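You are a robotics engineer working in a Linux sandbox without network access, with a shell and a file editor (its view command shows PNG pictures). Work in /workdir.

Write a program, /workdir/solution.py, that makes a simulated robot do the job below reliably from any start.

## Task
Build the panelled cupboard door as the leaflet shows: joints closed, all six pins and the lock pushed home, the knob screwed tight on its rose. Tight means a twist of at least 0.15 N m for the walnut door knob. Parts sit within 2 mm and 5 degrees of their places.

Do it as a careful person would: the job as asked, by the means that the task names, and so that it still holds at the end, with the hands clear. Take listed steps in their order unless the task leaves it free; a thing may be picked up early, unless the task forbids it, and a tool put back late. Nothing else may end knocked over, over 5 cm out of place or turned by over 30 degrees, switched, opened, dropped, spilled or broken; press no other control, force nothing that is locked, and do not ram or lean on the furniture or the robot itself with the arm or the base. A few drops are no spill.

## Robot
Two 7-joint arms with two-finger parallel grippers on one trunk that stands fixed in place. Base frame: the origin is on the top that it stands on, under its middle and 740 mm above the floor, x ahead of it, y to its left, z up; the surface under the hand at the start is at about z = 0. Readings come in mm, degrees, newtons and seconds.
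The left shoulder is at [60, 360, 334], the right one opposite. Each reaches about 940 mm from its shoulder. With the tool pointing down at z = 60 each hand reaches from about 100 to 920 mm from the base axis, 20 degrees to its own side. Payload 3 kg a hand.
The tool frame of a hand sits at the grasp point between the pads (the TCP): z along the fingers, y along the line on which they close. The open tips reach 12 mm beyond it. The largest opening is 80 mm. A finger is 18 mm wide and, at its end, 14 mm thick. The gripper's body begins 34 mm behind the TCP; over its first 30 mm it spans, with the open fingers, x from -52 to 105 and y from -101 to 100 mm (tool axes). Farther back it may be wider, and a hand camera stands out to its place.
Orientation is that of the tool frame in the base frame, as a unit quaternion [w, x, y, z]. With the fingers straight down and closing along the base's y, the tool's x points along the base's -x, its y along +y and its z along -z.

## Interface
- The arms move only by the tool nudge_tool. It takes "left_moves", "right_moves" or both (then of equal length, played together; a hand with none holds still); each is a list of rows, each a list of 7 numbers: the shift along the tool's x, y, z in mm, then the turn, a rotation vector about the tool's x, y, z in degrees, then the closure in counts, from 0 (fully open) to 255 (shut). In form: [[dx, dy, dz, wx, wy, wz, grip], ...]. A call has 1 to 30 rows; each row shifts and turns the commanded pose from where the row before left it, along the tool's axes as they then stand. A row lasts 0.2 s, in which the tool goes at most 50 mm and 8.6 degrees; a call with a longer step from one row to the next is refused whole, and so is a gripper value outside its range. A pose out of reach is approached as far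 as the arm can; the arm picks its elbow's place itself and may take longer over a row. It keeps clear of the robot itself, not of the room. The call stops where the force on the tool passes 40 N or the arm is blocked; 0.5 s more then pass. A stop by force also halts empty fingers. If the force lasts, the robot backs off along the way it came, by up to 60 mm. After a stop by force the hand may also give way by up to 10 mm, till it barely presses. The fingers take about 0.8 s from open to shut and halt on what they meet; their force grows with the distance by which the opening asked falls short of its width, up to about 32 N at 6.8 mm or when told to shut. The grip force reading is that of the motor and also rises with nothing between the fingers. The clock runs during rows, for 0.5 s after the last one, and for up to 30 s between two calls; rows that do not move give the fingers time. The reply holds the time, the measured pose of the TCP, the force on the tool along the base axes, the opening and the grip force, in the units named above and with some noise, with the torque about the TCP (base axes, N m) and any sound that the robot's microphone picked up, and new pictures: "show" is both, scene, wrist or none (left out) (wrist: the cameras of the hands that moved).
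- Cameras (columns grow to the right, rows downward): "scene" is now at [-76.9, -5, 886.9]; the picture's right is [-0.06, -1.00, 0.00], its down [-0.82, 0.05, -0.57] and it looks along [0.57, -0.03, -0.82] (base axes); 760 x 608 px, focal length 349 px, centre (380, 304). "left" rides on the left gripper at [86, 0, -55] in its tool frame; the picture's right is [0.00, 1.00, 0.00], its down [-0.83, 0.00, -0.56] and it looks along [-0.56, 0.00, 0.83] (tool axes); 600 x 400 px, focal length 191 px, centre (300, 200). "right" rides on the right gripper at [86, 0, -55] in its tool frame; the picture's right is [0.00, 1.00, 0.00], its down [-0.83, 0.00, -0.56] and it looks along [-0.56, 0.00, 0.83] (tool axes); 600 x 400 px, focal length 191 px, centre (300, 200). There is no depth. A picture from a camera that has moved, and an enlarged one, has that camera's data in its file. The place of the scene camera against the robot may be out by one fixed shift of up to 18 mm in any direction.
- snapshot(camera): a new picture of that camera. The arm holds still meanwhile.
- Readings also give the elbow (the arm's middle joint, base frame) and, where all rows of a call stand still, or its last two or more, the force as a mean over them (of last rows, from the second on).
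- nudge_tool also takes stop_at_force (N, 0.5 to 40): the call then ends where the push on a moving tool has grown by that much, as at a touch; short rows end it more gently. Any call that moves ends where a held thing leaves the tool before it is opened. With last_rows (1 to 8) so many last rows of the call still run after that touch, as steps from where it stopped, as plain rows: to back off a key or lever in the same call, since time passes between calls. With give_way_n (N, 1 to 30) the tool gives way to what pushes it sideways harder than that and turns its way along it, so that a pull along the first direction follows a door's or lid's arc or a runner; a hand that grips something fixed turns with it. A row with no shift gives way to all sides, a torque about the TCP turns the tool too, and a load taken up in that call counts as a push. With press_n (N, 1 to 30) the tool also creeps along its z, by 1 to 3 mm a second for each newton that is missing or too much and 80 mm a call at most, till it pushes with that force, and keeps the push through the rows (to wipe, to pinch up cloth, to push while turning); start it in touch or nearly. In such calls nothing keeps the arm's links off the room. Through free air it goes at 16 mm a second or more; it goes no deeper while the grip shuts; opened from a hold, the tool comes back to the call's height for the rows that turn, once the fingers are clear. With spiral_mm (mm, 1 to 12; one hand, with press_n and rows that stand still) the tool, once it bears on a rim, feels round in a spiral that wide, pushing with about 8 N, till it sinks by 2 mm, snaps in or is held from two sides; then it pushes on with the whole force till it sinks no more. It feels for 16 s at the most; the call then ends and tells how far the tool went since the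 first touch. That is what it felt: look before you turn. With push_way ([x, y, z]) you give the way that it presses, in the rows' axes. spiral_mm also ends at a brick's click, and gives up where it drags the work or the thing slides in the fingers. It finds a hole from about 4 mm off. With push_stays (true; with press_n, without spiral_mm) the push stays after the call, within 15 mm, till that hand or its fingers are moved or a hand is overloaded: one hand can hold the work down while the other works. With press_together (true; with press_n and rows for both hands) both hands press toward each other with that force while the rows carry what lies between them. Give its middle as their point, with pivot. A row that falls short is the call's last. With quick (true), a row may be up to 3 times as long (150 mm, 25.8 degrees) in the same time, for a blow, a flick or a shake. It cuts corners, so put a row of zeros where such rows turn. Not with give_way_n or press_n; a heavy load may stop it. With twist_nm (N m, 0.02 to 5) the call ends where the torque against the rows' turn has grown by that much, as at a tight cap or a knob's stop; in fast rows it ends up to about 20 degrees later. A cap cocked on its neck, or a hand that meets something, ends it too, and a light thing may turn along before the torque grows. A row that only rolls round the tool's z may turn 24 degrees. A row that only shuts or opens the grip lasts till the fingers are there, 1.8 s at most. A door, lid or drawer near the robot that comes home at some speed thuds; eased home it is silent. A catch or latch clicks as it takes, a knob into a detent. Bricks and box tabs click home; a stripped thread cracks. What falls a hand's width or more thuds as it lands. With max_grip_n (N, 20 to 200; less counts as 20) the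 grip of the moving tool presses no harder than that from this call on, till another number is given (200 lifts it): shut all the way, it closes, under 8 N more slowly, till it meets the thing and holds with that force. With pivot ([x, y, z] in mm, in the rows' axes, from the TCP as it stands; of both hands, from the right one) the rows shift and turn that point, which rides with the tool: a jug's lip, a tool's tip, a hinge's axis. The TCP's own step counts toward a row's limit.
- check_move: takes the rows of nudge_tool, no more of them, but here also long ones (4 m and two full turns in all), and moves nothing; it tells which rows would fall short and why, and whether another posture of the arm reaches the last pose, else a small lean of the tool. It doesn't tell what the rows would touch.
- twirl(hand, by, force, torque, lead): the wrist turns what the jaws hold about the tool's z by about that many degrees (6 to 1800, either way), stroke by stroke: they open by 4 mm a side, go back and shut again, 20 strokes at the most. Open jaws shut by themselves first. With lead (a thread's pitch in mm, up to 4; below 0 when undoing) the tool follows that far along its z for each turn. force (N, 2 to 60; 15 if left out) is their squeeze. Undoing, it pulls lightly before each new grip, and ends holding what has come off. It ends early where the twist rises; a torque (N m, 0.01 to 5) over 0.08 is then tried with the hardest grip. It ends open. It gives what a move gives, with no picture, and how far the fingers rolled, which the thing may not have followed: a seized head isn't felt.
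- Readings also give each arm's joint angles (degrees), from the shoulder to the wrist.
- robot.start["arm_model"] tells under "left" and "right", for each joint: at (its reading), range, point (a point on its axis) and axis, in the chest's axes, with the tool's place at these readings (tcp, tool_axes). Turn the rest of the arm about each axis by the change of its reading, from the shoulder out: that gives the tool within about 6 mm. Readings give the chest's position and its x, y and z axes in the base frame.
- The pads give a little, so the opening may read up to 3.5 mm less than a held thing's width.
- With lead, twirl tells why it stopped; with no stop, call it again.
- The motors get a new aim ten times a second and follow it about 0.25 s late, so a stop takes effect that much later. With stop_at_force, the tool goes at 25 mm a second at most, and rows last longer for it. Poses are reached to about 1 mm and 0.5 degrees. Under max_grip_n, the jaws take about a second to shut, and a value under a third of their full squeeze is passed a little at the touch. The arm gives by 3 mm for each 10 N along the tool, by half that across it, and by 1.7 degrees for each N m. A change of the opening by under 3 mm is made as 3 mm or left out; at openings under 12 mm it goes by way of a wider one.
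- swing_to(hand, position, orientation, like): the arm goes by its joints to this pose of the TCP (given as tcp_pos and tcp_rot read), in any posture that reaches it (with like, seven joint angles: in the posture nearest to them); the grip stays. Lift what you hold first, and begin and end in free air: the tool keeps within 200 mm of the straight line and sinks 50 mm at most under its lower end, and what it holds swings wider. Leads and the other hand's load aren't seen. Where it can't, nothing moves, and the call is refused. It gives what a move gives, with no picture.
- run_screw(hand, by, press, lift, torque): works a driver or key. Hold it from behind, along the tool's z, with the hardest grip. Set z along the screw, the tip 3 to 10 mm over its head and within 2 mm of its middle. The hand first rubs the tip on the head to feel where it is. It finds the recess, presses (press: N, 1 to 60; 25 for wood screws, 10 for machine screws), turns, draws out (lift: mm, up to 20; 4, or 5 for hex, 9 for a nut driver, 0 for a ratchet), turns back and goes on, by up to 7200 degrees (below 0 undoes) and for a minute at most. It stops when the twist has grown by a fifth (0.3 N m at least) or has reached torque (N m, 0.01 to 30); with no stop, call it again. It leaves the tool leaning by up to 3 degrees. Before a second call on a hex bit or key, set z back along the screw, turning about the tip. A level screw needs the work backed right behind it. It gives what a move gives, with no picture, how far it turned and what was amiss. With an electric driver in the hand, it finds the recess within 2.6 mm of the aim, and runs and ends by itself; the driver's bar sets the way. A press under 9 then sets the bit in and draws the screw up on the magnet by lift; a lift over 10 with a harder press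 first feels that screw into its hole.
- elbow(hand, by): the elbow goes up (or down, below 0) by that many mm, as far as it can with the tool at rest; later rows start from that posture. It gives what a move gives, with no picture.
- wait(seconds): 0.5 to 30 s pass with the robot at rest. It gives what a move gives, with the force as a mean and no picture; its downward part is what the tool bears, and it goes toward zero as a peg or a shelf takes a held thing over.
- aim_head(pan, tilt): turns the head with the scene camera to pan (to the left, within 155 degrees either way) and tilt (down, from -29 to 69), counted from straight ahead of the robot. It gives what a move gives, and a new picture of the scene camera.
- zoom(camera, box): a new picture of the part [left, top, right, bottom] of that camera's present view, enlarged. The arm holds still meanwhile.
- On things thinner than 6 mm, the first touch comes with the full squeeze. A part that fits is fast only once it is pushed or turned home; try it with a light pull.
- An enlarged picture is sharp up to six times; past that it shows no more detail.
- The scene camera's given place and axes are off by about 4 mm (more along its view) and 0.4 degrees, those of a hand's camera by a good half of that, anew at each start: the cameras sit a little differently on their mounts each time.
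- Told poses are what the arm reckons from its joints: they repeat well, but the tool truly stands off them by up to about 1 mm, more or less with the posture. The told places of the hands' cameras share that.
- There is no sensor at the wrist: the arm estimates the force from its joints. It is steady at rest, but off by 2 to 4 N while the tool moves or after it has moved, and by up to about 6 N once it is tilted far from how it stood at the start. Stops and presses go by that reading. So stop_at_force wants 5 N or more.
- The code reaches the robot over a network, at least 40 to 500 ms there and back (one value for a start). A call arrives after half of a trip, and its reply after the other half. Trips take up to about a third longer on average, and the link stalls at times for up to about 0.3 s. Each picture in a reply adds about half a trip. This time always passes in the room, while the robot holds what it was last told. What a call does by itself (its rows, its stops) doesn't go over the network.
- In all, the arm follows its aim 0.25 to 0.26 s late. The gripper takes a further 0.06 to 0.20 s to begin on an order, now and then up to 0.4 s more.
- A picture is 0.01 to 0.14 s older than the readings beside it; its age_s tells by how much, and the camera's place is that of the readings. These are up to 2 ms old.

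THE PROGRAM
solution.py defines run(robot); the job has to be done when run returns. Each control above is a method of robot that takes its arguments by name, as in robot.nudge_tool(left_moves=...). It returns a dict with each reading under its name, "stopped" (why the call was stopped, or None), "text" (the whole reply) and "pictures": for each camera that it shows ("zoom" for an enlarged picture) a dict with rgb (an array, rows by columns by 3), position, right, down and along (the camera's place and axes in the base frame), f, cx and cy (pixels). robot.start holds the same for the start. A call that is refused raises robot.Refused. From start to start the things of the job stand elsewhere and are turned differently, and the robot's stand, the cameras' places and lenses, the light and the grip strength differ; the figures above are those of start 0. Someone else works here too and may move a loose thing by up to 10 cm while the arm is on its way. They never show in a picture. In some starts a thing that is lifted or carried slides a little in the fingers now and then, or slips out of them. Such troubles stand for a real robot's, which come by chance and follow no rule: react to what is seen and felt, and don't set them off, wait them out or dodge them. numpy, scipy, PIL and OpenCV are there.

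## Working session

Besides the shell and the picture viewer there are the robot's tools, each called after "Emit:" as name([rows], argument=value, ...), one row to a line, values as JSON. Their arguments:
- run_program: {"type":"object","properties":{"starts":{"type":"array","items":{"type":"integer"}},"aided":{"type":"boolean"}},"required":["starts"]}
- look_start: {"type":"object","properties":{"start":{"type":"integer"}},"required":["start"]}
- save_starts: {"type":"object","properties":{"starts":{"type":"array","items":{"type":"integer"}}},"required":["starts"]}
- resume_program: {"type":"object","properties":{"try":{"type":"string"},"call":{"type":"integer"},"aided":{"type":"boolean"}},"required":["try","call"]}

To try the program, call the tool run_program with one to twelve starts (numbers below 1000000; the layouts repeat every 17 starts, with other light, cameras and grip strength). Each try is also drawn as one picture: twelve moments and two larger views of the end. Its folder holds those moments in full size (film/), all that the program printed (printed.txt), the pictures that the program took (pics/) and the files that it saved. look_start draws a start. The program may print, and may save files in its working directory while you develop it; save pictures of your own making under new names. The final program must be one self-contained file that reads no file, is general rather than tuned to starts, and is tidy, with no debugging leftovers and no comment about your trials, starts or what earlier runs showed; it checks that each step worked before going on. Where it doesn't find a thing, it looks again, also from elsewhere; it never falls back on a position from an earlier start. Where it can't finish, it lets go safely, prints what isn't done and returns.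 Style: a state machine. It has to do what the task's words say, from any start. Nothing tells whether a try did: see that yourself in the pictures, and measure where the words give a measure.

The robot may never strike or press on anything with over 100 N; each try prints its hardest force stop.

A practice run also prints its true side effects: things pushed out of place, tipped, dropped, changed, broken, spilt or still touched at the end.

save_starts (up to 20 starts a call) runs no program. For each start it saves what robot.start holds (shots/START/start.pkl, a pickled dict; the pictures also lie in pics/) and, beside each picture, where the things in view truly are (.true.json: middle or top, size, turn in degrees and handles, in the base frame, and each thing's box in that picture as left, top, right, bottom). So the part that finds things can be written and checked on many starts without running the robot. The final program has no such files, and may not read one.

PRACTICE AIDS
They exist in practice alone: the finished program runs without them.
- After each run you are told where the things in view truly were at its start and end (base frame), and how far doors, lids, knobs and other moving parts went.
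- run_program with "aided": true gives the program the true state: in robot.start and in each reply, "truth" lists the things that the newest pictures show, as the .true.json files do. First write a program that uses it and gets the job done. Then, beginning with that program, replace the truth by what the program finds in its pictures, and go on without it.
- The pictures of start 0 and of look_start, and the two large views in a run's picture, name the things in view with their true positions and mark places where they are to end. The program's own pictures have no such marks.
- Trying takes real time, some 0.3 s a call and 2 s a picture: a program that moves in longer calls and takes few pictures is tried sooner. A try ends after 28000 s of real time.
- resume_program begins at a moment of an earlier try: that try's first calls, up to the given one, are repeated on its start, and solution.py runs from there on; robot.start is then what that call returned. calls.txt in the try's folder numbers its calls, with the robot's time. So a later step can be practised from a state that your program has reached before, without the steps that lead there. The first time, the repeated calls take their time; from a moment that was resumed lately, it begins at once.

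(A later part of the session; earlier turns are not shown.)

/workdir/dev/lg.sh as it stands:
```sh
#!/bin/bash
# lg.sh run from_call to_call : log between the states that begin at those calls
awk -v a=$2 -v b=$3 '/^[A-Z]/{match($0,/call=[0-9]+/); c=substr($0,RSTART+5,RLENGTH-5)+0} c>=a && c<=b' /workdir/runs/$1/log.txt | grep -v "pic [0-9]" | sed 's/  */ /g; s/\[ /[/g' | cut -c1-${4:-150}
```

```bash
cd /workdir && ls && wc -l src/*.py && cat dev/build.py && cat dev/p/done.py; dev/lg.sh 044_start242 440 520 | head -100
```

```text
dev
pics
runs
shots
solution.py
src
start0
tmp
  131 src/a_geometry.py
  178 src/b_kit.py
  383 src/c_vision.py
  175 src/d_arm.py
  185 src/e_bench.py
  784 src/f_job.py
 1836 total
"""build.py [upto] [extra files...] -> solution.py"""
import sys,glob,os
upto=sys.argv[1] if len(sys.argv)>1 else 'z'
s=''.join(open(f).read() for f in sorted(glob.glob('/workdir/src/*.py')) if os.path.basename(f)[0]<=upto)
for f in sys.argv[2:]: s+='\n\n'+open(f).read()
open('/workdir/solution.py','w').write(s)
compile(s,'solution.py','exec'); print(len(s.split('\n')),'lines')
DONE=15; AT={15:flat(127,-47,33)}; MAX_STEPS=20
_b=Builder.__init__
def _i(s,r):
    _b(s,r); s.bench.places[15].tight=True
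Builder.__init__=_i
INSPECT closing stile t=669 call=441
 #444 nudge r [100.8 -0.4 165.4] y180 w44.7 g0 F[-0.5 1.6 -1.6] j3=44 e584 
 true [156. 0.1] z[9.0, 41.0] y-0 t0
 #447 nudge r [100.3 -0.3 164.9] y0 w44.7 g0 F[-0.2 0.3 0.6] j3=13 e599 
 true [155.8 0.2] z[9.0, 41.0] y-0 t0
 fit HANGING 0.89/173[0.0 0.0 9.0 y-0.0 t0] 0.88/167[-0.0 -0.2 8.8 y-0.1 t0]
 fit CLOSING 1.00/232[156.4 -0.5 9.2 y0.1 t0] 1.00/232[156.4 -0.5 9.2 y0.1 t0]
 door moved [0.1 0.1 0.1 y0.1 t0] now [439.2 -5.2 -0.2 y0.2 t0]
 at [156.4 -0.0 9.4 y0.2 t0] 
GATHER closing stile t=680 call=448
 #451 nudge r [99. 0.5 175.7] y-0 w44.7 g0 F[-0.4 -0.4 -1.1] j3=13 e603 
 true [155.8 -0.3] z[9.0, 41.0] y-0 t0
 #455 nudge r [91. -126.9 65.9] y90 w44.7 g0 F[0. 1.4 1. ] j3=22 e584 
 #456 nudge r [91. -126.8 65.9] y90 w0.0 g22 F[0.1 1.4 0.9] j3=22 e584 
 #457 nudge r [89.9 -126.3 24.4] y90 w0.0 g21 F[-0.7 1. 0.2] j3=18 e561 
 #458 nudge r [90.3 -119. 25. ] y90 w0.0 g22 F[-0.5 0. -0.1] j3=18 e559 
 #459 nudge r [89.8 -123.4 25.4] y90 w0.0 g22 F[-0.3 1. -0.3] j3=18 e560 
 #462 nudge r [88.6 126.1 66.1] y90 w0.0 g22 F[-0.5 0.2 -0.3] j3=22 e504 
 #463 nudge r [90. 126.2 25.1] y90 w0.0 g22 F[0.1 1.1 0.6] j3=21 e479 
 #464 nudge r [89.9 117.8 25.7] y90 w0.0 g22 F[0.2 2.1 -1.2] j3=20 e484 
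 #465 nudge r [90.3 123.2 25.9] y90 w0.0 g21 F[0.4 0. -1.5] j3=20 e482 
 #468 nudge r [99.9 -0.2 173.9] y-0 w0.0 g22 F[0.7 1.9 -0.5] j3=9 e603 
 true [155.5 -0.1] z[9.0, 41.0] y-0 t0
 fit HANGING 0.90/177[0.0 0.0 9.0 y-0.0 t0] 0.90/176[0.3 0.0 8.8 y-0.0 t0]
 fit CLOSING 1.00/232[156.6 -0.2 9.4 y0.1 t0] 1.00/232[156.2 -0.2 9.6 y0.1 t0]
 fit NARROW_RAIL 0.83/89[62.8 -6.6 9.0 y-1.7 t0] 0.83/87[62.4 -6.5 9.2 y-1.6 t0]
 fit TOP_RAIL 0.77/79[62.9 -90.1 8.8 y-1.2 t0] 0.75/75[62.6 -89.6 9.0 y-0.6 t0]
 fit WIDE_RAIL 0.75/78[62.3 83.9 9.0 y-0.2 t0] 0.74/77[62.7 84.8 8.8 y0.5 t0]
 door moved [-0.0 -0.1 0.2 y-0.0 t0] now [439.2 -5.3 -0.0 y0.1 t0]
 swing n,t,w [-3.5 -1.3 -0.3] stile [156.2 -0.2 9.6 y0.1 t0]
LINE_UP closing stile t=707 call=469
 swing n,t,w [-3.5 -1.3 -0.3] stile [156.2 -0.2 9.6 y0.1 t0]
MAKE_ROOM closing stile t=707 call=469
 #472 nudge r [-20.7 -474.5 301.2] y-0 w0.0 g22 F[1.3 1.1 0. ] j3=-15 e650 
 course left 0.87 grip [0. 0. 26.] -90 tilts [0, 0] w 28 goal [220.0 125.0 9.0 y90.0 t0]
EXAMINE closing stile t=714 call=473
 #475 nudge l [171.2 132. 105.3] y-10 w20.0 g0 F[0.1 2.4 1.9] j3=17 e573 
 true [171.2 131.9] z[9.0, 39.0] y78 t0
 #478 nudge l [171.7 132.3 105. ] y-90 w20.0 g0 F[0.6 0.2 0.8] j3=32 e563 
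 true [171.2 131.9] z[9.0, 39.0] y78 t0
 loc KNOB 0.99[171.5 131.8 9.3 y-0.2 t0]
 course left 0.37 grip [0. 0. 26.] -90 tilts [0, 0] w 28 goal [220.0 125.0 9.0 y90.0 t0]
GRASP closing stile t=721 call=480
 #481 nudge l [171.8 132.4 105. ] y-90 w35.1 g0 F[0.4 0.1 0.9] j3=32 e563 
 #483 nudge l [171.1 131.1 66.2] y-90 w35.1 g0 F[-1.2 1.6 2.9] j3=29 e543 
 #484 nudge l [171.8 131.9 35.6] y-90 w35.1 g0 F[-1.6 0. 2.6] j3=27 e525 
 #485 nudge l [171.8 131.9 35.6] y-90 w26.7 g28 F[-1.7 -0.1 2.7] j3=27 e525 
 grip [0. 0.1 26.3] 0.0
CARRY closing stile t=729 call=485
 #487 nudge l [219.9 125.5 80.3] y-0 w26.7 g29 F[0.1 1.1 0.5] j3=12 e536 
 true [220.2 125.7] z[54.0, 84.0] y168 t0
 fit KNOB 0.98/72[220.4 125.8 54.5 y90.0 t0] 0.98/72[220.4 125.8 54.5 y90.0 t0]
 grip [0. 0.1 26.3] 0.0
SET_DOWN closing stile t=733 call=488
 #490 nudge l [220.3 124.7 79.8] y-0 w26.7 g28 F[-0.3 1.5 1. ] j3=12 e535 
 #491 nudge l [219.5 124.5 41.3] y0 w26.7 g28 F[0. 1.8 1.1] j3=12 e514 
 #492 nudge l [220.8 124.7 35.3] y0 w26.7 g28 F[1. 1.3 1.4] j3=12 e510 TOUCH 
 #493 nudge l [220.8 124.7 35.2] y0 w34.8 g0 F[1.1 1.2 1. ] j3=12 e510 
SURVEY closing stile t=741 call=493
 #495 nudge l [-18.5 486.5 297.8] y-0 w34.8 g0 F[1. 1.1 1.1] j3=0 e652 
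 loc KNOB 0.92[221.3 125.1 9.0 y-0.0 t0]
 loc PIN 0.98[121.8 179.9 11.8 y-0.0 t2] 0.98[121.6 221.7 11.9 y0.0 t3] 0.96[164.0 180.0 11.7 y-0.0 t2] 0.96[121.9 263.9 11.7 y0.0 t2] 0.96[163.6 263.
 loc LOCK 0.90[186.7 418.6 8.6 y0.2 t1]
 loc ROSE 0.79[233.2 200.1 18.9 y-0.1 t5]
CHOOSE closing stile t=745 call=497
 course left 0.37 grip [0. 0. 26.] -90 tilts [0, 0] w 28 goal [220.0 125.0 9.0 y90.0 t0]
INSPECT closing stile t=745 call=497
 #500 nudge l [101.2 0.8 162.5] y-0 w34.8 g0 F[1.2 2.5 2.2] j3=26 e591 
 true [155.8 -0.1] z[9.0, 41.0] y-0 t0
 #503 nudge l [100.1 -0.3 164.7] y-180 w34.8 g0 F[-0.5 0.1 1.3] j3=57 e559 
 true [155.9 -0.2] z[9.0, 41.0] y-0 t0
 fit HANGING 0.88/166[0.0 0.0 9.0 y0.0 t0] 0.87/109[0.2 0.2 9.1 y-0.0 t0]
 fit CLOSING 1.00/232[156.7 -0.1 9.4 y0.1 t0] 1.00/232[156.8 -0.1 9.4 y0.1 t0]
 door moved [-0.2 0.1 -0.1 y-0.0 t0] now [439.0 -5.2 -0.2 y0.1 t0]
 at [156.6 -0.2 9.3 y0.2 t0] 
GATHER closing stile t=758 call=504
 #507 nudge l [100. -0.4 175. ] y180 w34.8 g0 F[-1. 0.4 -0.9] j3=58 e564 
 true [156. -0.1] z[9.0, 41.0] y-0 t0
 #511 nudge l [90.3 -125.9 68.1] y-90 w34.8 g0 F[0.3 2. 0. ] j3=31 e490 
 #512 nudge l [90.2 -126.1 68.1] y-90 w0.0 g22 F[0. 2. 0.] j3=32 e488 
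 #513 nudge l [90.3 -125.7 24.2] y-90 w0.0 g22 F[-2. 0.7 3. ] j3=30 e463 
 #514 nudge l [90.3 -118.4 25. ] y-90 w0.0 g22 F[-1.5 -1.7 1.7] j3=30 e467 
 #515 nudge l [89.9 -122.7 24.9] y-90 w0.0 g22 F[-0.7 0.1 1.2] j3=30 e465 
 #518 nudge l [100.1 -0.3 175.6] y-0 w0.0 g22 F[-1.3 0.3 -0.6] j3=21 e598 
 true [156.1 0.1] z[9.0, 41.0] y-0 t0
 fit HANGING 0.90/174[0.0 0.0 9.0 y-0.0 t0] 0.89/171[-0.2 -0.3 8.8 y0.0 t0]
 fit CLOSING 1.00/232[156.2 -0.5 9.4 y0.2 t0] 1.00/232[156.3 -0.3 9.7 y0.1 t0]
 fit NARROW_RAIL 0.81/84[62.5 -6.2 9.1 y-1.2 t0] 0.74/71[62.2 -6.8 8.8 y-1.6 t0]
 fit TOP_RAIL 0.74/73[62.6 -89.2 9.0 y-0.3 t0] 0.71/68[62.1 -89.9 8.8 y-0.6 t0]
 fit WIDE_RAIL 0.74/77[62.4 83.9 9.0 y-0.2 t0] 0.73/74[61.8 83.6 8.8 y-0.2 t0]
 door moved [0.2 0.1 -0.1 y-0.0 t0] now [439.1 -5.0 -0.2 y0.1 t0]
 swing n,t,w [-2.6 -0.6 -0.4] stile [156.3 -0.3 9.7 y0.1 t0]
LINE_UP closing stile t=776 call=519
 #522 nudge l [156.2 124.9 66.5] y-90 w0.0 g22 F[-1.1 0.9 -0.1] j3=30 e548 
 #523 nudge l [156.1 125.1 24.2] y-90 w0.0 g22 F[0.1 0.4 1.3] j3=26 e524 
 #524 nudge l [155.7 116.2 24.2] y-90 w0.0 g22 F[-0.3 1.9 -0.4] j3=26 e523 
 #525 nudge l [156.2 121.3 24.5] y-90 w0.0 g22 F[-0.6 -0.9 -0.8] j3=26 e524 
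 swing n,t,w [-2.6 -0.6 -0.4] stile [156.3 -0.3 9.7 y0.1 t0]
```

```bash
cd /workdir && python3 dev/build.py z && grep -nE "truth|open\(|pickle|if True|print\(|TODO|debug" solution.py; cat src/a_geometry.py src/b_kit.py
```

```text
1837 lines
1146:        print(f"Not done: {', '.join(missing)} (last trouble: {self.trouble})." if missing else "The door is built.")
"""Builds the panelled cupboard door: rails, panels, closing stile, pins, rose, lock and knob.

The scene camera finds the kit board and the loose parts, and a hand's camera looks at each part again just before
it is taken. Parts are set down and pushed home by touch; a picture then tells whether they sit where they belong.
`Builder`, at the end of the file, is the state machine.
"""

import itertools
from collections import Counter
from contextlib import suppress
from dataclasses import dataclass, field, replace
from enum import Enum, auto

import cv2
import numpy as np
from scipy.optimize import least_squares
from scipy.spatial.transform import Rotation

# ---------------------------------------------------------------------------
# Geometry (millimetres and degrees)
# ---------------------------------------------------------------------------

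AHEAD, LEFT, UP = np.eye(3)
FINGERS_DOWN = np.diag([-1.0, 1.0, -1.0])


def turn(vector):
    """Rotation matrix of a rotation vector."""
    return Rotation.from_rotvec(np.array(vector, float), degrees=True).as_matrix()


def turn_of(rot):
    """Rotation vector of a rotation matrix."""
    return Rotation.from_matrix(rot).as_rotvec(degrees=True)


def wrap(angle, low=-180.0):
    return (angle - low) % 360.0 + low


def length(vectors):
    return np.linalg.norm(vectors, axis=-1)


def unit(vectors):
    return vectors / (length(vectors)[..., None] + 1e-12)


def angle_between(a, b):
    return np.degrees(np.arccos(np.clip(unit(a) @ unit(b), -1, 1)))


class Pose:
    """A rigid transform; `a @ b` chains poses or maps points."""

    def __init__(self, pos=(0, 0, 0), rot=None):
        self.pos = np.array(pos, float)
        self.rot = np.eye(3) if rot is None else rot

    def __matmul__(self, other):
        if isinstance(other, Pose):
            return Pose(self.pos + self.rot @ other.pos, self.rot @ other.rot)
        return self.pos + np.asarray(other, float) @ self.rot.T

    @property
    def inv(self):
        return Pose(-self.rot.T @ self.pos, self.rot.T)

    @property
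    def axis(self):
        return self.rot[:, 2]

    @property
    def yaw(self):
        r = self.rot
        return np.degrees(np.arctan2(r[1, 0] - r[0, 1], r[0, 0] + r[1, 1]))

    @property
    def tilt(self):
        return angle_between(self.axis, UP)

    def moved(self, shift):
        return Pose(self.pos + shift, self.rot)

    def at_height(self, z):
        return Pose([*self.pos[:2], z], self.rot)

    def levelled(self, z):
        return flat(*self.pos[:2], z, self.yaw)


def flat(x, y, z=0.0, yaw=0.0):
    return Pose([x, y, z], turn(UP * yaw))


def twist(vector):
    """Pose from a shift and a rotation vector."""
    return Pose(vector[:3], turn(vector[3:6]))


def tool(x, y, z, yaw=0.0, tilt=0.0):
    """Hand pose with the fingers down, tilted about the line they close on."""
    return Pose([x, y, z], turn(UP * yaw) @ turn(-LEFT * tilt) @ FINGERS_DOWN)


def box(xs, ys, zs):
    return np.array(list(itertools.product(xs, ys, zs)), float)


def rectangle(xs, ys, z):
    return np.array([[xs[0], ys[0], z], [xs[1], ys[0], z], [xs[1], ys[1], z], [xs[0], ys[1], z]], float)


def circle(radius, z, x=0.0, y=0.0, count=32):
    a = np.arange(count) * 2 * np.pi / count
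    return np.stack([x + radius * np.cos(a), y + radius * np.sin(a), np.full(count, float(z))], axis=1)


def span(half):
    return (-half, half)


def gap(points, pose, boxes):
    """The least distance from the points to boxes that lie in the pose's frame; negative inside."""
    local = pose.inv @ points
    outside = (np.maximum(one.min(axis=0) - local, local - one.max(axis=0)).max(axis=1) for one in boxes)
    return min(distances.min(initial=np.inf) for distances in outside)


def grown(points, margin):
    return np.vstack([points + shift for shift in rectangle(span(margin), span(margin), 0)])


# ---------------------------------------------------------------------------
# The kit. A part's frame has its origin under its middle; in the finished door
# its axes are the door's: x from the hanging to the closing stile, y along them.
# ---------------------------------------------------------------------------

BOARD_Z = 9.0
WOOD = 20.0
DOOR_Z = BOARD_Z + WOOD
JOINT_YS = (-89.0, -5.0, 84.0)
STUD = (3.0, -47.0)
LOCK_HOLE = (3.0, 40.0)
BOARD_IN_DOOR = flat(111, 0)
HALF_TURN = flat(0, 0, 0, 180)


def loop(points):
    """Closed line; lines run with the face that they bound on their left."""
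    return np.vstack([points, points[:1]])


def spaced(lines):
    """Points and tangents about every 3 mm along the lines."""
    points, tangents = [], []
    for line in lines:
        for a, b in zip(line[:-1], line[1:]):
            count = max(1, int(length(b - a) / 3))
            points += [a + (b - a) * (i + 0.5) / count for i in range(count)]
            tangents += [unit(b - a)] * count
    return np.reshape(points, (-1, 3)), np.reshape(tangents, (-1, 3))


def filled(solid, pitch):
    """A grid of points that fills a box."""
    ranges = zip(solid.min(axis=0), solid.max(axis=0))
    return box(*(np.linspace(low, high, int((high - low) / pitch) + 2) for low, high in ranges))


@dataclass(eq=False)
class Shape:
    """A kind of thing: its bulk as convex solids, its top edges as lines and holes."""
    material: str
    width: float
    face: float  # height of the outline that shows from above
    solids: list
    lines: list = field(default_factory=list)
    holes: list = field(default_factory=list)
    round: bool = False

    def __post_init__(self):
        self.corners = np.vstack(self.solids)
        self.height = self.corners[:, 2].max()
        self.middle = np.array([0, 0, self.height / 2])
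        self.size = length(self.corners - self.middle).max()
        self.points, self.tangents = spaced(self.lines + [loop(hole)[::-1] for hole in self.holes])
        self.cloud = self.corners if self.round else np.vstack([filled(one, self.width / 5) for one in self.solids])
        self.bulk = np.vstack([self.cloud, self.points])

    def turned(self, vector):
        """The motion that turns the shape about its middle."""
        return Pose(self.middle, turn(vector)) @ Pose(-self.middle)

    def on_side(self, tilt=90):
        """The pose of a turned part that lies along the x axis."""
        return Pose(UP * self.width / 2, turn(LEFT * tilt)) @ Pose(-self.middle)


def rail_shape(width):
    w, t = width / 2, width / 2 - 7
    half = [np.array(line, float) for line in (
        [[-43, -t - 1, WOOD], [-43, -w, WOOD], [43, -w, WOOD], [43, -t - 1, WOOD]],
        [[49, -t, 14], [67, -t, 14]], [[69, 2 - t, 12], [69, t - 2, 12]], [[67, t, 14], [49, t, 14]])]
    return Shape("oak", width, WOOD, [box(span(43), span(w), (0, WOOD)), box(span(69), span(t), (6, 14))],
                 half + [line * [-1, -1, 1] for line in half], [circle(4.18, 14, x, 0, 16) for x in span(56)])


def stile_shape(hole_x, more_solids=(), more_holes=()):
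    return Shape("oak", 38, WOOD, [box(span(19), span(109), (0, WOOD)), *more_solids],
                 [loop(rectangle(span(19), span(109), WOOD))],
                 [circle(4.18, WOOD, hole_x, y, 16) for y in JOINT_YS] + list(more_holes))


def plate_shape(material, depth, breadth, height):
    xs, ys = span(depth / 2), span(breadth / 2)
    return Shape(material, depth, height, [box(xs, ys, (0, height))], [loop(rectangle(xs, ys, height))])


def turned_shape(material, profile, **edges):
    """A lathe-turned part from its (radius, height) profile."""
    solids = [np.vstack([circle(*a), circle(*b)]) for a, b in zip(profile[:-1], profile[1:]) if b[1] > a[1]]
    radius, face = max(profile)
    return Shape(material, 2 * radius, face, solids, round=True, **edges)


BOARD = plate_shape("board", 340, 860, BOARD_Z)
EASEL_FOOT = plate_shape("paper", 190, 418, 2)
FENCE = plate_shape("oak", 43, 242, 15)
RACK = plate_shape("oak", 68, 110, 15)
PEG = turned_shape("oak", [(7, 0), (7, 14)])
HANGING = stile_shape(6)
CLOSING = stile_shape(-6, [box(span(2.5), span(2.5), (WOOD, 32)) + [*STUD, 0]], [circle(8.25, WOOD, *LOCK_HOLE, 16)])
TOP_RAIL, NARROW_RAIL, WIDE_RAIL = rail_shape(40), rail_shape(32), rail_shape(50)
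PANEL = Shape("walnut", 59, 12, [box(span(48.5), span(29.5), (7, 13)), box(span(41), span(22), (0, WOOD))],
              [loop(rectangle(span(48.5), span(29.5), 12))])
PIN = turned_shape("red", [(2, 0), (4, 5), (4, 33.4), (3.4, 34)])
PIN_HEAD = turned_shape("red", [(4, 12), (4, 33.4), (3.4, 34)])
ROSE = turned_shape("brass", [(14, 0), (14, 2.8), (12.65, 4)],
                    lines=[loop(circle(12.7, 4))], holes=[circle(2.9, 4, count=16)])
ROSE_BACK = turned_shape("brass", [(12.65, 0), (14, 1.2), (14, 4)], holes=ROSE.holes)
LOCK = turned_shape("brass", [(7.1, 0), (8, 1.5), (8, 18), (10.5, 18), (10.5, 26), (9.5, 27)],
                    holes=[circle(5.65, 27, count=16)])
KNOB = turned_shape("walnut", [(9, 0), (9, 3), (6.8, 9), (6.8, 13), (14, 17), (14, 25), (11, 28.5), (4, 29.5)])

FIXTURES = [(FENCE, flat(-11.5, 0, BOARD_Z)), (RACK, flat(144, 222, BOARD_Z)), (PEG, flat(233, 200, BOARD_Z))]
STORED_AT = {PIN: 12.0, ROSE: 19.0}  # heights in the rack and on the peg
GRIP_HEIGHT = {PANEL: 16.0, PIN: 34.0, ROSE: 10.0, LOCK: 31.7, KNOB: 26.0}
WAISTS = {PIN: (29, 18, 10), ROSE: (2,), LOCK: (22,), KNOB: (21,)}  # where a toppled part can be held


@dataclass(eq=False)
class Place:
    """Where a part belongs, in the door's frame, and how far it has got."""
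    name: str
    shape: Shape
    home: Pose
    start: Pose  # where it is set down or has entered its hole
    room: list  # boxes that must be empty for the part and the fingers
    groove: int = 0  # the side, along y, of a rail's only groove
    at: Pose = None
    tight: bool = False  # felt to be pressed or screwed home
    done: bool = False

    @property
    def joint_gap(self):
        """How far a part that slides in still stands out; a stile at its worse end."""
        return self.at.pos[0] - self.home.pos[0] + abs(np.radians(self.at.yaw)) * 90 * (self.shape is CLOSING)

    @property
    def swing(self):
        """How far the free tenon of a rail stands to the left of its line."""
        return (self.at @ [69, 0, 0] - self.home.pos)[1]

    @property
    def goals(self):
        """The poses at the start that look alike."""
        step = {CLOSING: 360, PIN: 30, ROSE: 30, KNOB: 30}.get(self.shape, 180)
        return [self.start @ flat(0, 0, 0, yaw) for yaw in range(0, 360, step)]


def slid_in(name, shape, x, y, start_x, finger_xs, groove=0):
    reach, side = shape.corners[:, :2].max(axis=0) + 6
    fingers = 62 if shape is CLOSING else side + 18
    room = [box((x, start_x + reach), (y - side, y + side), (0, 60)),
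            box(finger_xs, (y - fingers, y + fingers), (0, 60))]
    return Place(name, shape, flat(x, y, BOARD_Z), flat(start_x, y, BOARD_Z), room, groove)


def put_on(name, shape, x, y, z, entered):
    return Place(name, shape, flat(x, y, z), flat(x, y, entered), [box(span(30), span(30), (DOOR_Z, 70)) + [x, y, 0]])


def leaflet():
    """The places in the leaflet's order; the hanging stile comes ready in its fence."""
    stud, lock_hole = np.add(STUD, (124, 0)), np.add(LOCK_HOLE, (124, 0))
    hanging = flat(0, 0, BOARD_Z)
    return [Place("hanging stile", HANGING, hanging, hanging, [], at=hanging, done=True),
            slid_in("narrow rail", NARROW_RAIL, 62, JOINT_YS[1], 100, (45, 135)),
            slid_in("top rail", TOP_RAIL, 62, JOINT_YS[0], 100, (45, 135), groove=1),
            slid_in("wide rail", WIDE_RAIL, 62, JOINT_YS[2], 100, (45, 135), groove=-1),
            slid_in("upper panel", PANEL, 62, -45, 184, (130, 225)),
            slid_in("lower panel", PANEL, 62, 35, 184, (130, 225)),
            slid_in("closing stile", CLOSING, 124, 0, 156, (124, 208)),
            *(put_on(f"pin {number}", PIN, x, y, 12, 25)
              for number, (x, y) in enumerate(itertools.product((6, 118), sorted(JOINT_YS, key=abs)[::-1]), 1)),
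            put_on("rose", ROSE, *stud, DOOR_Z, 37),
            put_on("lock", LOCK, *lock_hole, 11, 25),
            put_on("knob", KNOB, *stud, 33, 37.8)]
```

```bash
cd /workdir && cat src/c_vision.py
```

```text
# ---------------------------------------------------------------------------
# Vision: shapes are searched for in a top view and then fitted to edges
# ---------------------------------------------------------------------------

CAMERA_MOUNT = Pose([86, 0, -55], np.array([[0, 1, 0], [-0.827, 0, -0.563], [-0.563, 0, 0.827]]).T)

# Brightness, yellowness and redness against the grey board, and how far they vary. Oak and brass may shine.
MATERIALS = {"board": [((0.0, 0.0, 0.0), (0.7, 0.18, 0.1))],
             "paper": [((0.2, 0.2, 0.02), (0.6, 0.14, 0.06))],
             "oak": [((-0.1, 0.57, 0.105), (0.5, 0.1, 0.05)), ((0.3, 0.4, 0.07), (0.25, 0.08, 0.04))],
             "walnut": [((-0.5, 0.35, 0.2), (0.45, 0.11, 0.07))],
             "red": [((-0.6, 0.75, 0.6), (0.7, 0.3, 0.22))],
             "brass": [((-0.2, 0.85, 0.0), (0.9, 0.3, 0.06)), ((-0.7, 1.0, 0.065), (0.5, 0.14, 0.04)),
                       ((0.55, 0.3, -0.05), (0.18, 0.3, 0.08))]}
GOOD, FAIR, FOUND = 0.85, 0.72, 0.5  # grades of a fit's support; below the last it is no find


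def tint(rgb):
    """Logarithmic brightness, yellowness, and redness beyond that of brass."""
    r, g, b = np.moveaxis(np.log(rgb + 12), -1, 0)
    yellow = (r + g) / 2 - b
    return np.stack([(r + g + b) / 3, yellow, r - g - 0.27 * yellow], axis=-1)


def likeness(tints, material, slack=1):
    distances = [length((tints - colour) / np.multiply(spread, slack)) for colour, spread in MATERIALS[material]]
    return np.exp(-0.5 * np.min(distances, axis=0) ** 2)


@dataclass
class Camera:
    """What is learnt about a camera: how it truly sits and how the board looks to it."""
    correction: Pose = field(default_factory=Pose)
    grey: tuple = (4.9, -0.04, -0.03)


def finger_solids(opening):
    """The two fingers as convex pieces in the tool frame."""
    half = opening / 2
    pad = box(span(9), (half, half + 14), (-9, 12.2))
    arm = np.vstack([rectangle(span(10), (half + 4, half + 17), -9), rectangle(span(11), (half + 10, half + 31), -34)])
    return [piece * [1, side, 1] for piece in (pad, arm) for side in (1, -1)]


class View:
    """A picture with its camera; `opening` is given for a hand's camera."""

    def __init__(self, picture, camera, opening=None):
        self.camera = camera
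        self.told = Pose(picture["position"], np.array([picture["right"], picture["down"], picture["along"]]).T)
        self.focal, self.centre = picture["f"], np.array([picture["cx"], picture["cy"]]) - 0.5
        self.rgb = cv2.GaussianBlur(np.asarray(picture["rgb"], np.float32)[..., :3], (0, 0), 0.8)
        self.floor = -np.inf  # what lies lower is sunk in something
        self.open = np.zeros(self.rgb.shape[:2], np.uint8)
        self.open[3:-3, 3:-3] = 1
        if opening is not None:
            self.open[max(0, int(self.centre[1] + 0.84 * self.focal)):] = 0
            hand = self.told @ CAMERA_MOUNT.inv
            self.hide([hand @ piece for piece in finger_solids(opening)])

    @property
    def pose(self):
        return self.told @ self.camera.correction

    def project(self, points):
        local = self.pose.inv @ points
        return self.centre + self.focal * local[..., :2] / np.maximum(local[..., 2:], 1.0)

    def rays(self, pixels):
        flat_rays = (pixels - self.centre) / self.focal
        return unit(np.concatenate([flat_rays, np.ones_like(flat_rays[..., :1])], axis=-1) @ self.pose.rot.T)

    def scale(self, point):
        """Pixels to the millimetre at a point."""
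        return self.focal / max((self.pose.inv @ point)[2], 20.0)

    def mask(self, solids):
        mask = np.zeros(self.rgb.shape[:2], np.uint8)
        for solid in solids:
            pixels = np.clip(self.project(solid), -4000, 4000)
            cv2.fillConvexPoly(mask, cv2.convexHull(np.round(pixels * 8).astype(np.int32)), 1, shift=3)
        return mask

    def hide(self, solids):
        self.open[cv2.dilate(self.mask(solids), np.ones((5, 5))) > 0] = 0

    def sees(self, pixels):
        return lookup(self.open, pixels, cv2.INTER_NEAREST) > 0

    def tints(self, points):
        """The tints at those of the points that are in sight."""
        pixels = self.project(points)
        return tint(lookup(self.rgb, pixels))[self.sees(pixels)]

    def balance(self, board_points):
        """Learn the board's grey; it is the least yellow thing at the points."""
        tints = self.tints(board_points)
        self.camera.grey = np.median(tints[tints[:, 1] < np.percentile(tints[:, 1], 10) + 0.15], axis=0)


def lookup(image, pixels, mode=cv2.INTER_LINEAR):
    """Values of an image at an array of pixel positions; zero outside it."""
    grid = np.clip(pixels, -9999, 9999).astype(np.float32).reshape(pixels.shape[0], -1, 2)
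    return cv2.remap(image, grid[..., 0], grid[..., 1], mode).reshape(pixels.shape[:-1] + image.shape[2:])


def silhouette(view, shape, pose):
    """Points and tangents, in the part's frame, of the outline that a view has of it."""
    points, tangents = [], []
    for solid in shape.solids:
        pixels = view.project(pose @ solid).astype(np.float32)
        hull = loop(solid[cv2.convexHull(pixels, clockwise=True, returnPoints=False)[:, 0]])
        steps = np.diff(hull, axis=0)
        counts = np.maximum(1, length(steps) // 1.5).astype(int)
        shares = np.concatenate([(np.arange(count) + 0.5) / count for count in counts])[:, None]
        points.append(np.repeat(hull[:-1], counts, axis=0) + shares * np.repeat(steps, counts, axis=0))
        tangents.append(np.repeat(unit(steps), counts, axis=0))
    points, tangents = np.vstack(points), np.vstack(tangents)
    pixels, normals = image_normals(view, pose, points, tangents)
    outer = lookup(view.mask([pose @ solid for solid in shape.solids]), pixels + 2 * normals, cv2.INTER_NEAREST) == 0
    return points[outer], tangents[outer]


def image_normals(view, pose, points, tangents):
    pixels = view.project(pose @ points)
    along = unit(view.project(pose @ (points + 0.1 * tangents)) - pixels)
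    return pixels, along[:, ::-1] * [-1, 1]


@dataclass
class Edges:
    """Model points, each with the plane through the camera in which its edge was found."""
    view: View
    points: np.ndarray
    planes: np.ndarray
    strength: np.ndarray

    def gaps(self, pose):
        return np.sum(self.planes * (pose @ self.points - self.view.pose.pos), axis=1)


def find_edges(view, shape, pose, reach):
    """Look for each visible edge of the shape within `reach` mm of where `pose` puts it."""
    points, tangents = shape.points, shape.tangents
    if angle_between(pose.axis, view.pose.pos - pose.pos) > 78:
        points, tangents = points[:0], tangents[:0]
    if shape.round:
        points, tangents = (np.vstack(pair) for pair in zip((points, tangents), silhouette(view, shape, pose)))
    if len(points) < 8:
        return None
    pixels, normals = image_normals(view, pose, points, tangents)
    seen = view.sees(pixels) & ((pose @ points)[:, 2] > view.floor)
    if seen.sum() < 8:
        return None
    points, pixels, normals = points[seen], pixels[seen], normals[seen]
    scale = view.scale(pose @ shape.middle)
    limit = max(2, int(reach * scale + 0.5))
    steps = np.arange(-limit - 4, limit + 5)
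    across, along = normals[:, None] * steps[:, None], normals[:, None, ::-1] * [1, -1]
    profile = np.mean([lookup(view.rgb, pixels[:, None] + across + side * along) for side in (-1.2, 0, 1.2)], axis=0)
    change = length(profile[:, 2:] - profile[:, :-2])
    before, here, after = change[:, 2:-4], change[:, 3:-3], change[:, 4:-2]
    inside, outside = tint(profile[:, 1:-7]), tint(profile[:, 7:-1])
    alike = likeness(inside - view.camera.grey, shape.material, (1.5, 2, 2.5))
    contrast = length((inside - outside) * [1, 2, 2])
    merit = (here >= before) * (here > after) * alike * contrast ** 2 / (contrast ** 2 + 0.2 ** 2)
    offsets = steps[4:-4]
    nearness = np.exp(-0.5 * (offsets / limit) ** 2)
    best = (np.arange(len(points)), np.argmax(merit * (here + 8) ** 0.5 * nearness, axis=1))
    bend = np.minimum(before[best] + after[best] - 2 * here[best], -1e-6)
    shift = offsets[best[1]] + np.clip(0.5 * (before[best] - after[best]) / bend, -0.5, 0.5)
    found = pixels + normals * shift[:, None]
    planes = unit(np.cross(view.rays(found - along[:, 0]), view.rays(found + along[:, 0])))
    return Edges(view, points, planes, merit[best])


@dataclass
class Fit:
    """A fitted pose and the share of the shape's visible edges that were found there."""
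    shape: Shape
    pose: Pose
    support: float = 0.0
    edges: list = field(default_factory=list)
    examined: bool = False

    @property
    def toppled(self):
        return self.pose.tilt > 45

    @property
    def evidence(self):
        return self.support ** 2 * sum(len(found.points) for found in self.edges)


def fit(views, shape, start, spread, reaches=(3, 3, 2, 1.2, 0.8), axes=np.eye(3)):
    """Fit a pose to the edges. `spread` says how far it may shift along and turn about `axes`."""
    pose, edges = start, []
    origin = start @ shape.middle
    for reach in reaches:
        edges = [found for found in (find_edges(view, shape, pose, reach) for view in views) if found]
        if not edges:
            return Fit(shape, pose)
        for _ in range(3):
            middle = pose @ shape.middle
            drift = np.r_[(middle - origin) @ axes, turn_of(pose.rot @ start.rot.T) @ axes]
            rows, targets = [np.diag(1 / np.array(spread, float))], [-drift / spread]
            for found in edges:
                gaps, noise = found.gaps(pose), 0.3 + 0.7 / found.view.scale(middle)
                weights = np.sqrt(found.strength / (1 + (gaps / max(0.4 * reach, noise)) ** 2) ** 2) / (2 * noise)
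                levers = np.radians(np.cross(pose @ found.points - middle, found.planes))
                rows.append(np.hstack([found.planes @ axes, levers @ axes]) * weights[:, None])
                targets.append(-gaps * weights)
            step = np.linalg.lstsq(np.vstack(rows), np.concatenate(targets), rcond=None)[0]
            rot = turn(axes @ step[3:]) @ pose.rot
            pose = Pose(middle + axes @ step[:3] - rot @ shape.middle, rot)
    hits = [(np.abs(found.gaps(pose)) < 0.3 + 0.7 / found.view.scale(pose.pos)) * np.minimum(found.strength / 0.4, 1)
            for found in edges]
    return Fit(shape, pose, float(np.concatenate(hits).mean()), edges)


def edge_layers(image):
    """Edge directions as doubled angles, of unit length where the edge is clear."""
    dx, dy = (np.atleast_3d(cv2.Sobel(image.astype(np.float32), cv2.CV_32F, *order)) / 8 for order in ((1, 0), (0, 1)))
    edges = np.sum((dx + 1j * dy) ** 2, axis=-1)
    return np.dstack([edges.real, edges.imag]) / (np.abs(edges)[..., None] + 0.06 ** 2)


def top_view(views, material, grid, pitch):
    """Edge directions and likeness to the material at a level grid of points."""
    tints, seen = np.zeros(grid.shape), np.zeros(grid.shape[:2], np.uint8)
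    for view in views:
        pixels = view.project(grid)
        shown = view.sees(pixels)
        if shown.any():
            smooth = cv2.GaussianBlur(view.rgb, (0, 0), 0.3 * pitch * view.scale(grid.mean(axis=(0, 1))))
            tints[shown], seen[shown] = tint(lookup(smooth, pixels)[shown]) - view.camera.grey, 1
    layers = np.dstack([edge_layers(tints * [1, 2, 2]), likeness(tints, material)])
    return cv2.GaussianBlur((layers * cv2.erode(seen, np.ones((3, 3)))[..., None]).astype(np.float32), (0, 0), 0.7)


def template(shape, pose, eye, pitch, half):
    """The layers of `top_view` as the shape alone would fill them; the grid lies at z = 0."""
    def painted(pieces):
        image = np.zeros((4 * half + 2, 4 * half + 2), np.uint8)
        for piece in (pose @ piece for piece in pieces):
            shadow = (eye + (piece - eye) * eye[2] / (eye[2] - piece[:, 2:]))[:, :2]
            outline = cv2.convexHull(np.round((shadow / pitch + half) * 16 + 4).astype(np.int32))
            cv2.fillConvexPoly(image, outline, 255, shift=3)
        return cv2.resize(image, None, fx=0.5, fy=0.5, interpolation=cv2.INTER_AREA) / 255

    holes = painted(shape.holes if pose.tilt < 45 else [])
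    inside = painted(shape.solids) * (1 - holes)
    faces = [solid[solid[:, 2] == solid[:, 2].max()] for solid in shape.solids]
    top = inside if shape.round else painted(faces) * (1 - holes)
    edges = edge_layers(0.1 * inside + 0.3 * top)
    around = cv2.dilate(inside, np.ones((9, 9))) - cv2.dilate(inside, np.ones((3, 3)))
    return np.dstack([edges / length(edges).sum(), top / top.sum() - 0.5 * around / around.sum()]).astype(np.float32)


def search(views, shape, rest, frame, half, pitch):
    """Scores and poses of the shape, resting level with a frame and within `half` of it."""
    upright = rest.tilt < 45
    plane = frame.moved(UP * (shape.face if upright else shape.width / 2))
    margin, steps = int((shape.size + shape.height / 2) / pitch) + 4, int(half / pitch)
    line = np.arange(-steps - margin, steps + margin + 1) * pitch
    grid = np.dstack([*np.meshgrid(line, line), np.zeros((len(line), len(line)))])
    eye = views[0].pose.pos
    layers = top_view([view for view in views if length(view.pose.pos - eye) < 3], shape.material, plane @ grid, pitch)
    count = 1 if shape.round and upright else int(shape.size / pitch) + 2
    yaws = np.linspace(0, 360 if shape.round else 180, count, endpoint=False)
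    poses = [plane.inv @ frame @ flat(0, 0, 0, yaw) @ rest for yaw in yaws]
    templates = (template(shape, pose, plane.inv @ eye, pitch, margin) for pose in poses)
    scores = [cv2.matchTemplate(layers, one, cv2.TM_CCORR) for one in templates]
    best, which = np.max(scores, axis=0), np.argmax(scores, axis=0)
    window = int(max(shape.width / 2, 20) / pitch) | 1
    return [(best[row, column], plane @ poses[which[row, column]].moved(grid[row + margin, column + margin]))
            for row, column in np.argwhere((best == cv2.dilate(best, np.ones((window, window)))) & (best > 0.25))]


def colour_share(views, shape, pose):
    """How much of the shape, placed at the pose, is in sight and has its material's colour."""
    middle = shape.cloud.mean(axis=0)
    points = pose @ (middle + 0.75 * (shape.cloud - middle))
    alike = [likeness(view.tints(points) - view.camera.grey, shape.material) for view in views]
    return float(np.concatenate(alike).sum() / max(sum(map(len, alike)), 0.7 * len(points)))


def stances(shape):
    """The ways in which a shape may rest: what shows of it, its pose, and variants with the same outline."""
    if shape in (BOARD, EASEL_FOOT):
        return [(shape, Pose(), [Pose()])]
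    if shape is ROSE:
        return [(side, Pose(), [Pose()]) for side in (ROSE, ROSE_BACK)]
    if shape.round:
        ways = [Pose(), shape.turned(AHEAD * 180)]
        return [(PIN_HEAD, Pose(), ways[:1]) if shape is PIN else (shape, Pose(), ways), (shape, shape.on_side(), ways)]
    flips = [Pose(), HALF_TURN] if shape in (HANGING, CLOSING) else [Pose()]
    leans = [0 * AHEAD, 12 * AHEAD, -12 * AHEAD, 12 * LEFT, -12 * LEFT]
    return [(shape, Pose(), [flip @ shape.turned(lean) for lean in leans for flip in flips])]


def same_place(shape, pose, other):
    """Whether a shape at a pose would be just another reading of a known thing."""
    offset = other.pose.inv @ pose @ shape.middle - other.shape.middle
    if shape.round or other.shape.round:
        return shape.round and other.shape.round and length(offset[:2]) < 0.5 * (shape.width + other.shape.width) + 4
    inside = np.all(np.abs(offset[:2]) < other.shape.corners[:, :2].max(axis=0))
    return inside and shape.material == other.shape.material and abs(wrap(4 * (pose.yaw - other.pose.yaw))) < 30


def locate(views, shape, frames, half, floors=(BOARD_Z,), wanted=1, known=(), spread=(8, 8, 4, 6, 6, 8)):
    """The best distinct fits of the shape within `half` of any of the frames, apart from the known things."""
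    pitch = max(2 / max(view.scale(frames[0].pos) for view in views), shape.size / 45)
    reaches = max(pitch, 2) * np.array([2, 1.5, 1.5, 1, 0.6, 0.4])
    fits = []

    def taken(pose, things):
        return any(same_place(shape, pose, other) for other in things if other.support > GOOD)

    for floor, (showing, rest, ways) in itertools.product(floors, stances(shape)):
        spots = [spot for frame in frames for spot in search(views, showing, rest, frame.levelled(floor), half, pitch)]
        spots = (pose for _, pose in sorted(spots, key=lambda spot: -spot[0]) if not taken(pose, [*known, *fits]))
        for spot in itertools.islice(spots, wanted + 5):
            for way in ways:
                one = fit(views, showing, spot @ way, spread, reaches)
                one.support *= min(1, colour_share(views, showing, one.pose) / 0.35) * (0.85 if one.toppled else 1)
                one.shape, one.support = shape, 0.0 if taken(one.pose, known) else one.support
                fits = distinct([*fits, one], wanted)
                if one.support > GOOD or one.support < 0.2:
                    break
            if len(fits) == wanted and fits[-1].support > GOOD:
                return fits
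    return [one for one in fits if one.support > FOUND]


def distinct(fits, count):
    """The best of the fits that are not readings of one another."""
    kept = []
    for one in sorted(fits, key=lambda one: -one.support):
        if len(kept) < count and not any(same_place(one.shape, one.pose, other) for other in kept):
            kept.append(one)
    return kept


def camera_correction(fits, start):
    """How a hand's camera truly sits, from fits of one level, unmoved part seen from several sides."""
    def misfit(x):
        pose, correction = flat(*x[6:8], start.pos[2], x[8]), twist(x[:6])
        gaps = [x[:3] / 3, x[3:6] / 0.4]
        for found in (found for one in fits for found in one.edges):
            local = (found.view.told @ correction).inv @ pose @ found.points
            gaps.append(np.sum(found.planes @ found.view.pose.rot * local, axis=1) * np.sqrt(found.strength))
        return np.concatenate(gaps)

    x = least_squares(misfit, np.r_[np.zeros(6), start.pos[:2], start.yaw], loss="soft_l1", f_scale=0.5).x
    return twist(x[:6]), flat(*x[6:8], start.pos[2], x[8])


def stripes(view, rail):
    """How unevenly the rail's side that faces the camera is lit from top to bottom; a groove shows so."""
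    side = np.sign((rail.pose.inv @ view.pose.pos)[1])
    heights = np.linspace(3.5, 16.5, 27)
    face = box(np.linspace(-35, 35, 36), [side * rail.shape.width / 2], heights).reshape(36, 27, 3)
    profile = np.median(tint(lookup(view.rgb, view.project(rail.pose @ face)))[..., 0], axis=0)
    return np.std(profile - np.polyval(np.polyfit(heights, profile, 1), heights))


def chamfer(view, pose):
    """How much the light on a rose's near rim differs from that on its face; its back has no chamfer."""
    face, rim = circle(11, ROSE.height), circle(13.2, ROSE.height)
    near = unit(rim * [1, 1, 0]) @ unit((pose.inv @ view.pose.pos) * [1, 1, 0]) > -0.3
    face, rim = (tint(lookup(view.rgb, view.project(pose @ ring[near])))[:, 0] for ring in (face, rim))
    return np.median(np.abs(rim - face))


def along_slot(views, pose):
    """An upright lock's pose, turned the short way until its x axis runs along the dark key slot."""
    angles, radii = np.radians(np.arange(180)), np.r_[-3:-1:5j, 1:3:5j]
    face = circle(1, 0, count=360)[:180, None] * radii[:, None] + UP * LOCK.height
    light = sum(tint(lookup(view.rgb, view.project(pose @ face)))[..., 0].mean(axis=1) for view in views)
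    return pose @ flat(0, 0, 0, np.degrees(np.angle(-light @ np.exp(2j * angles))) / 2)
```

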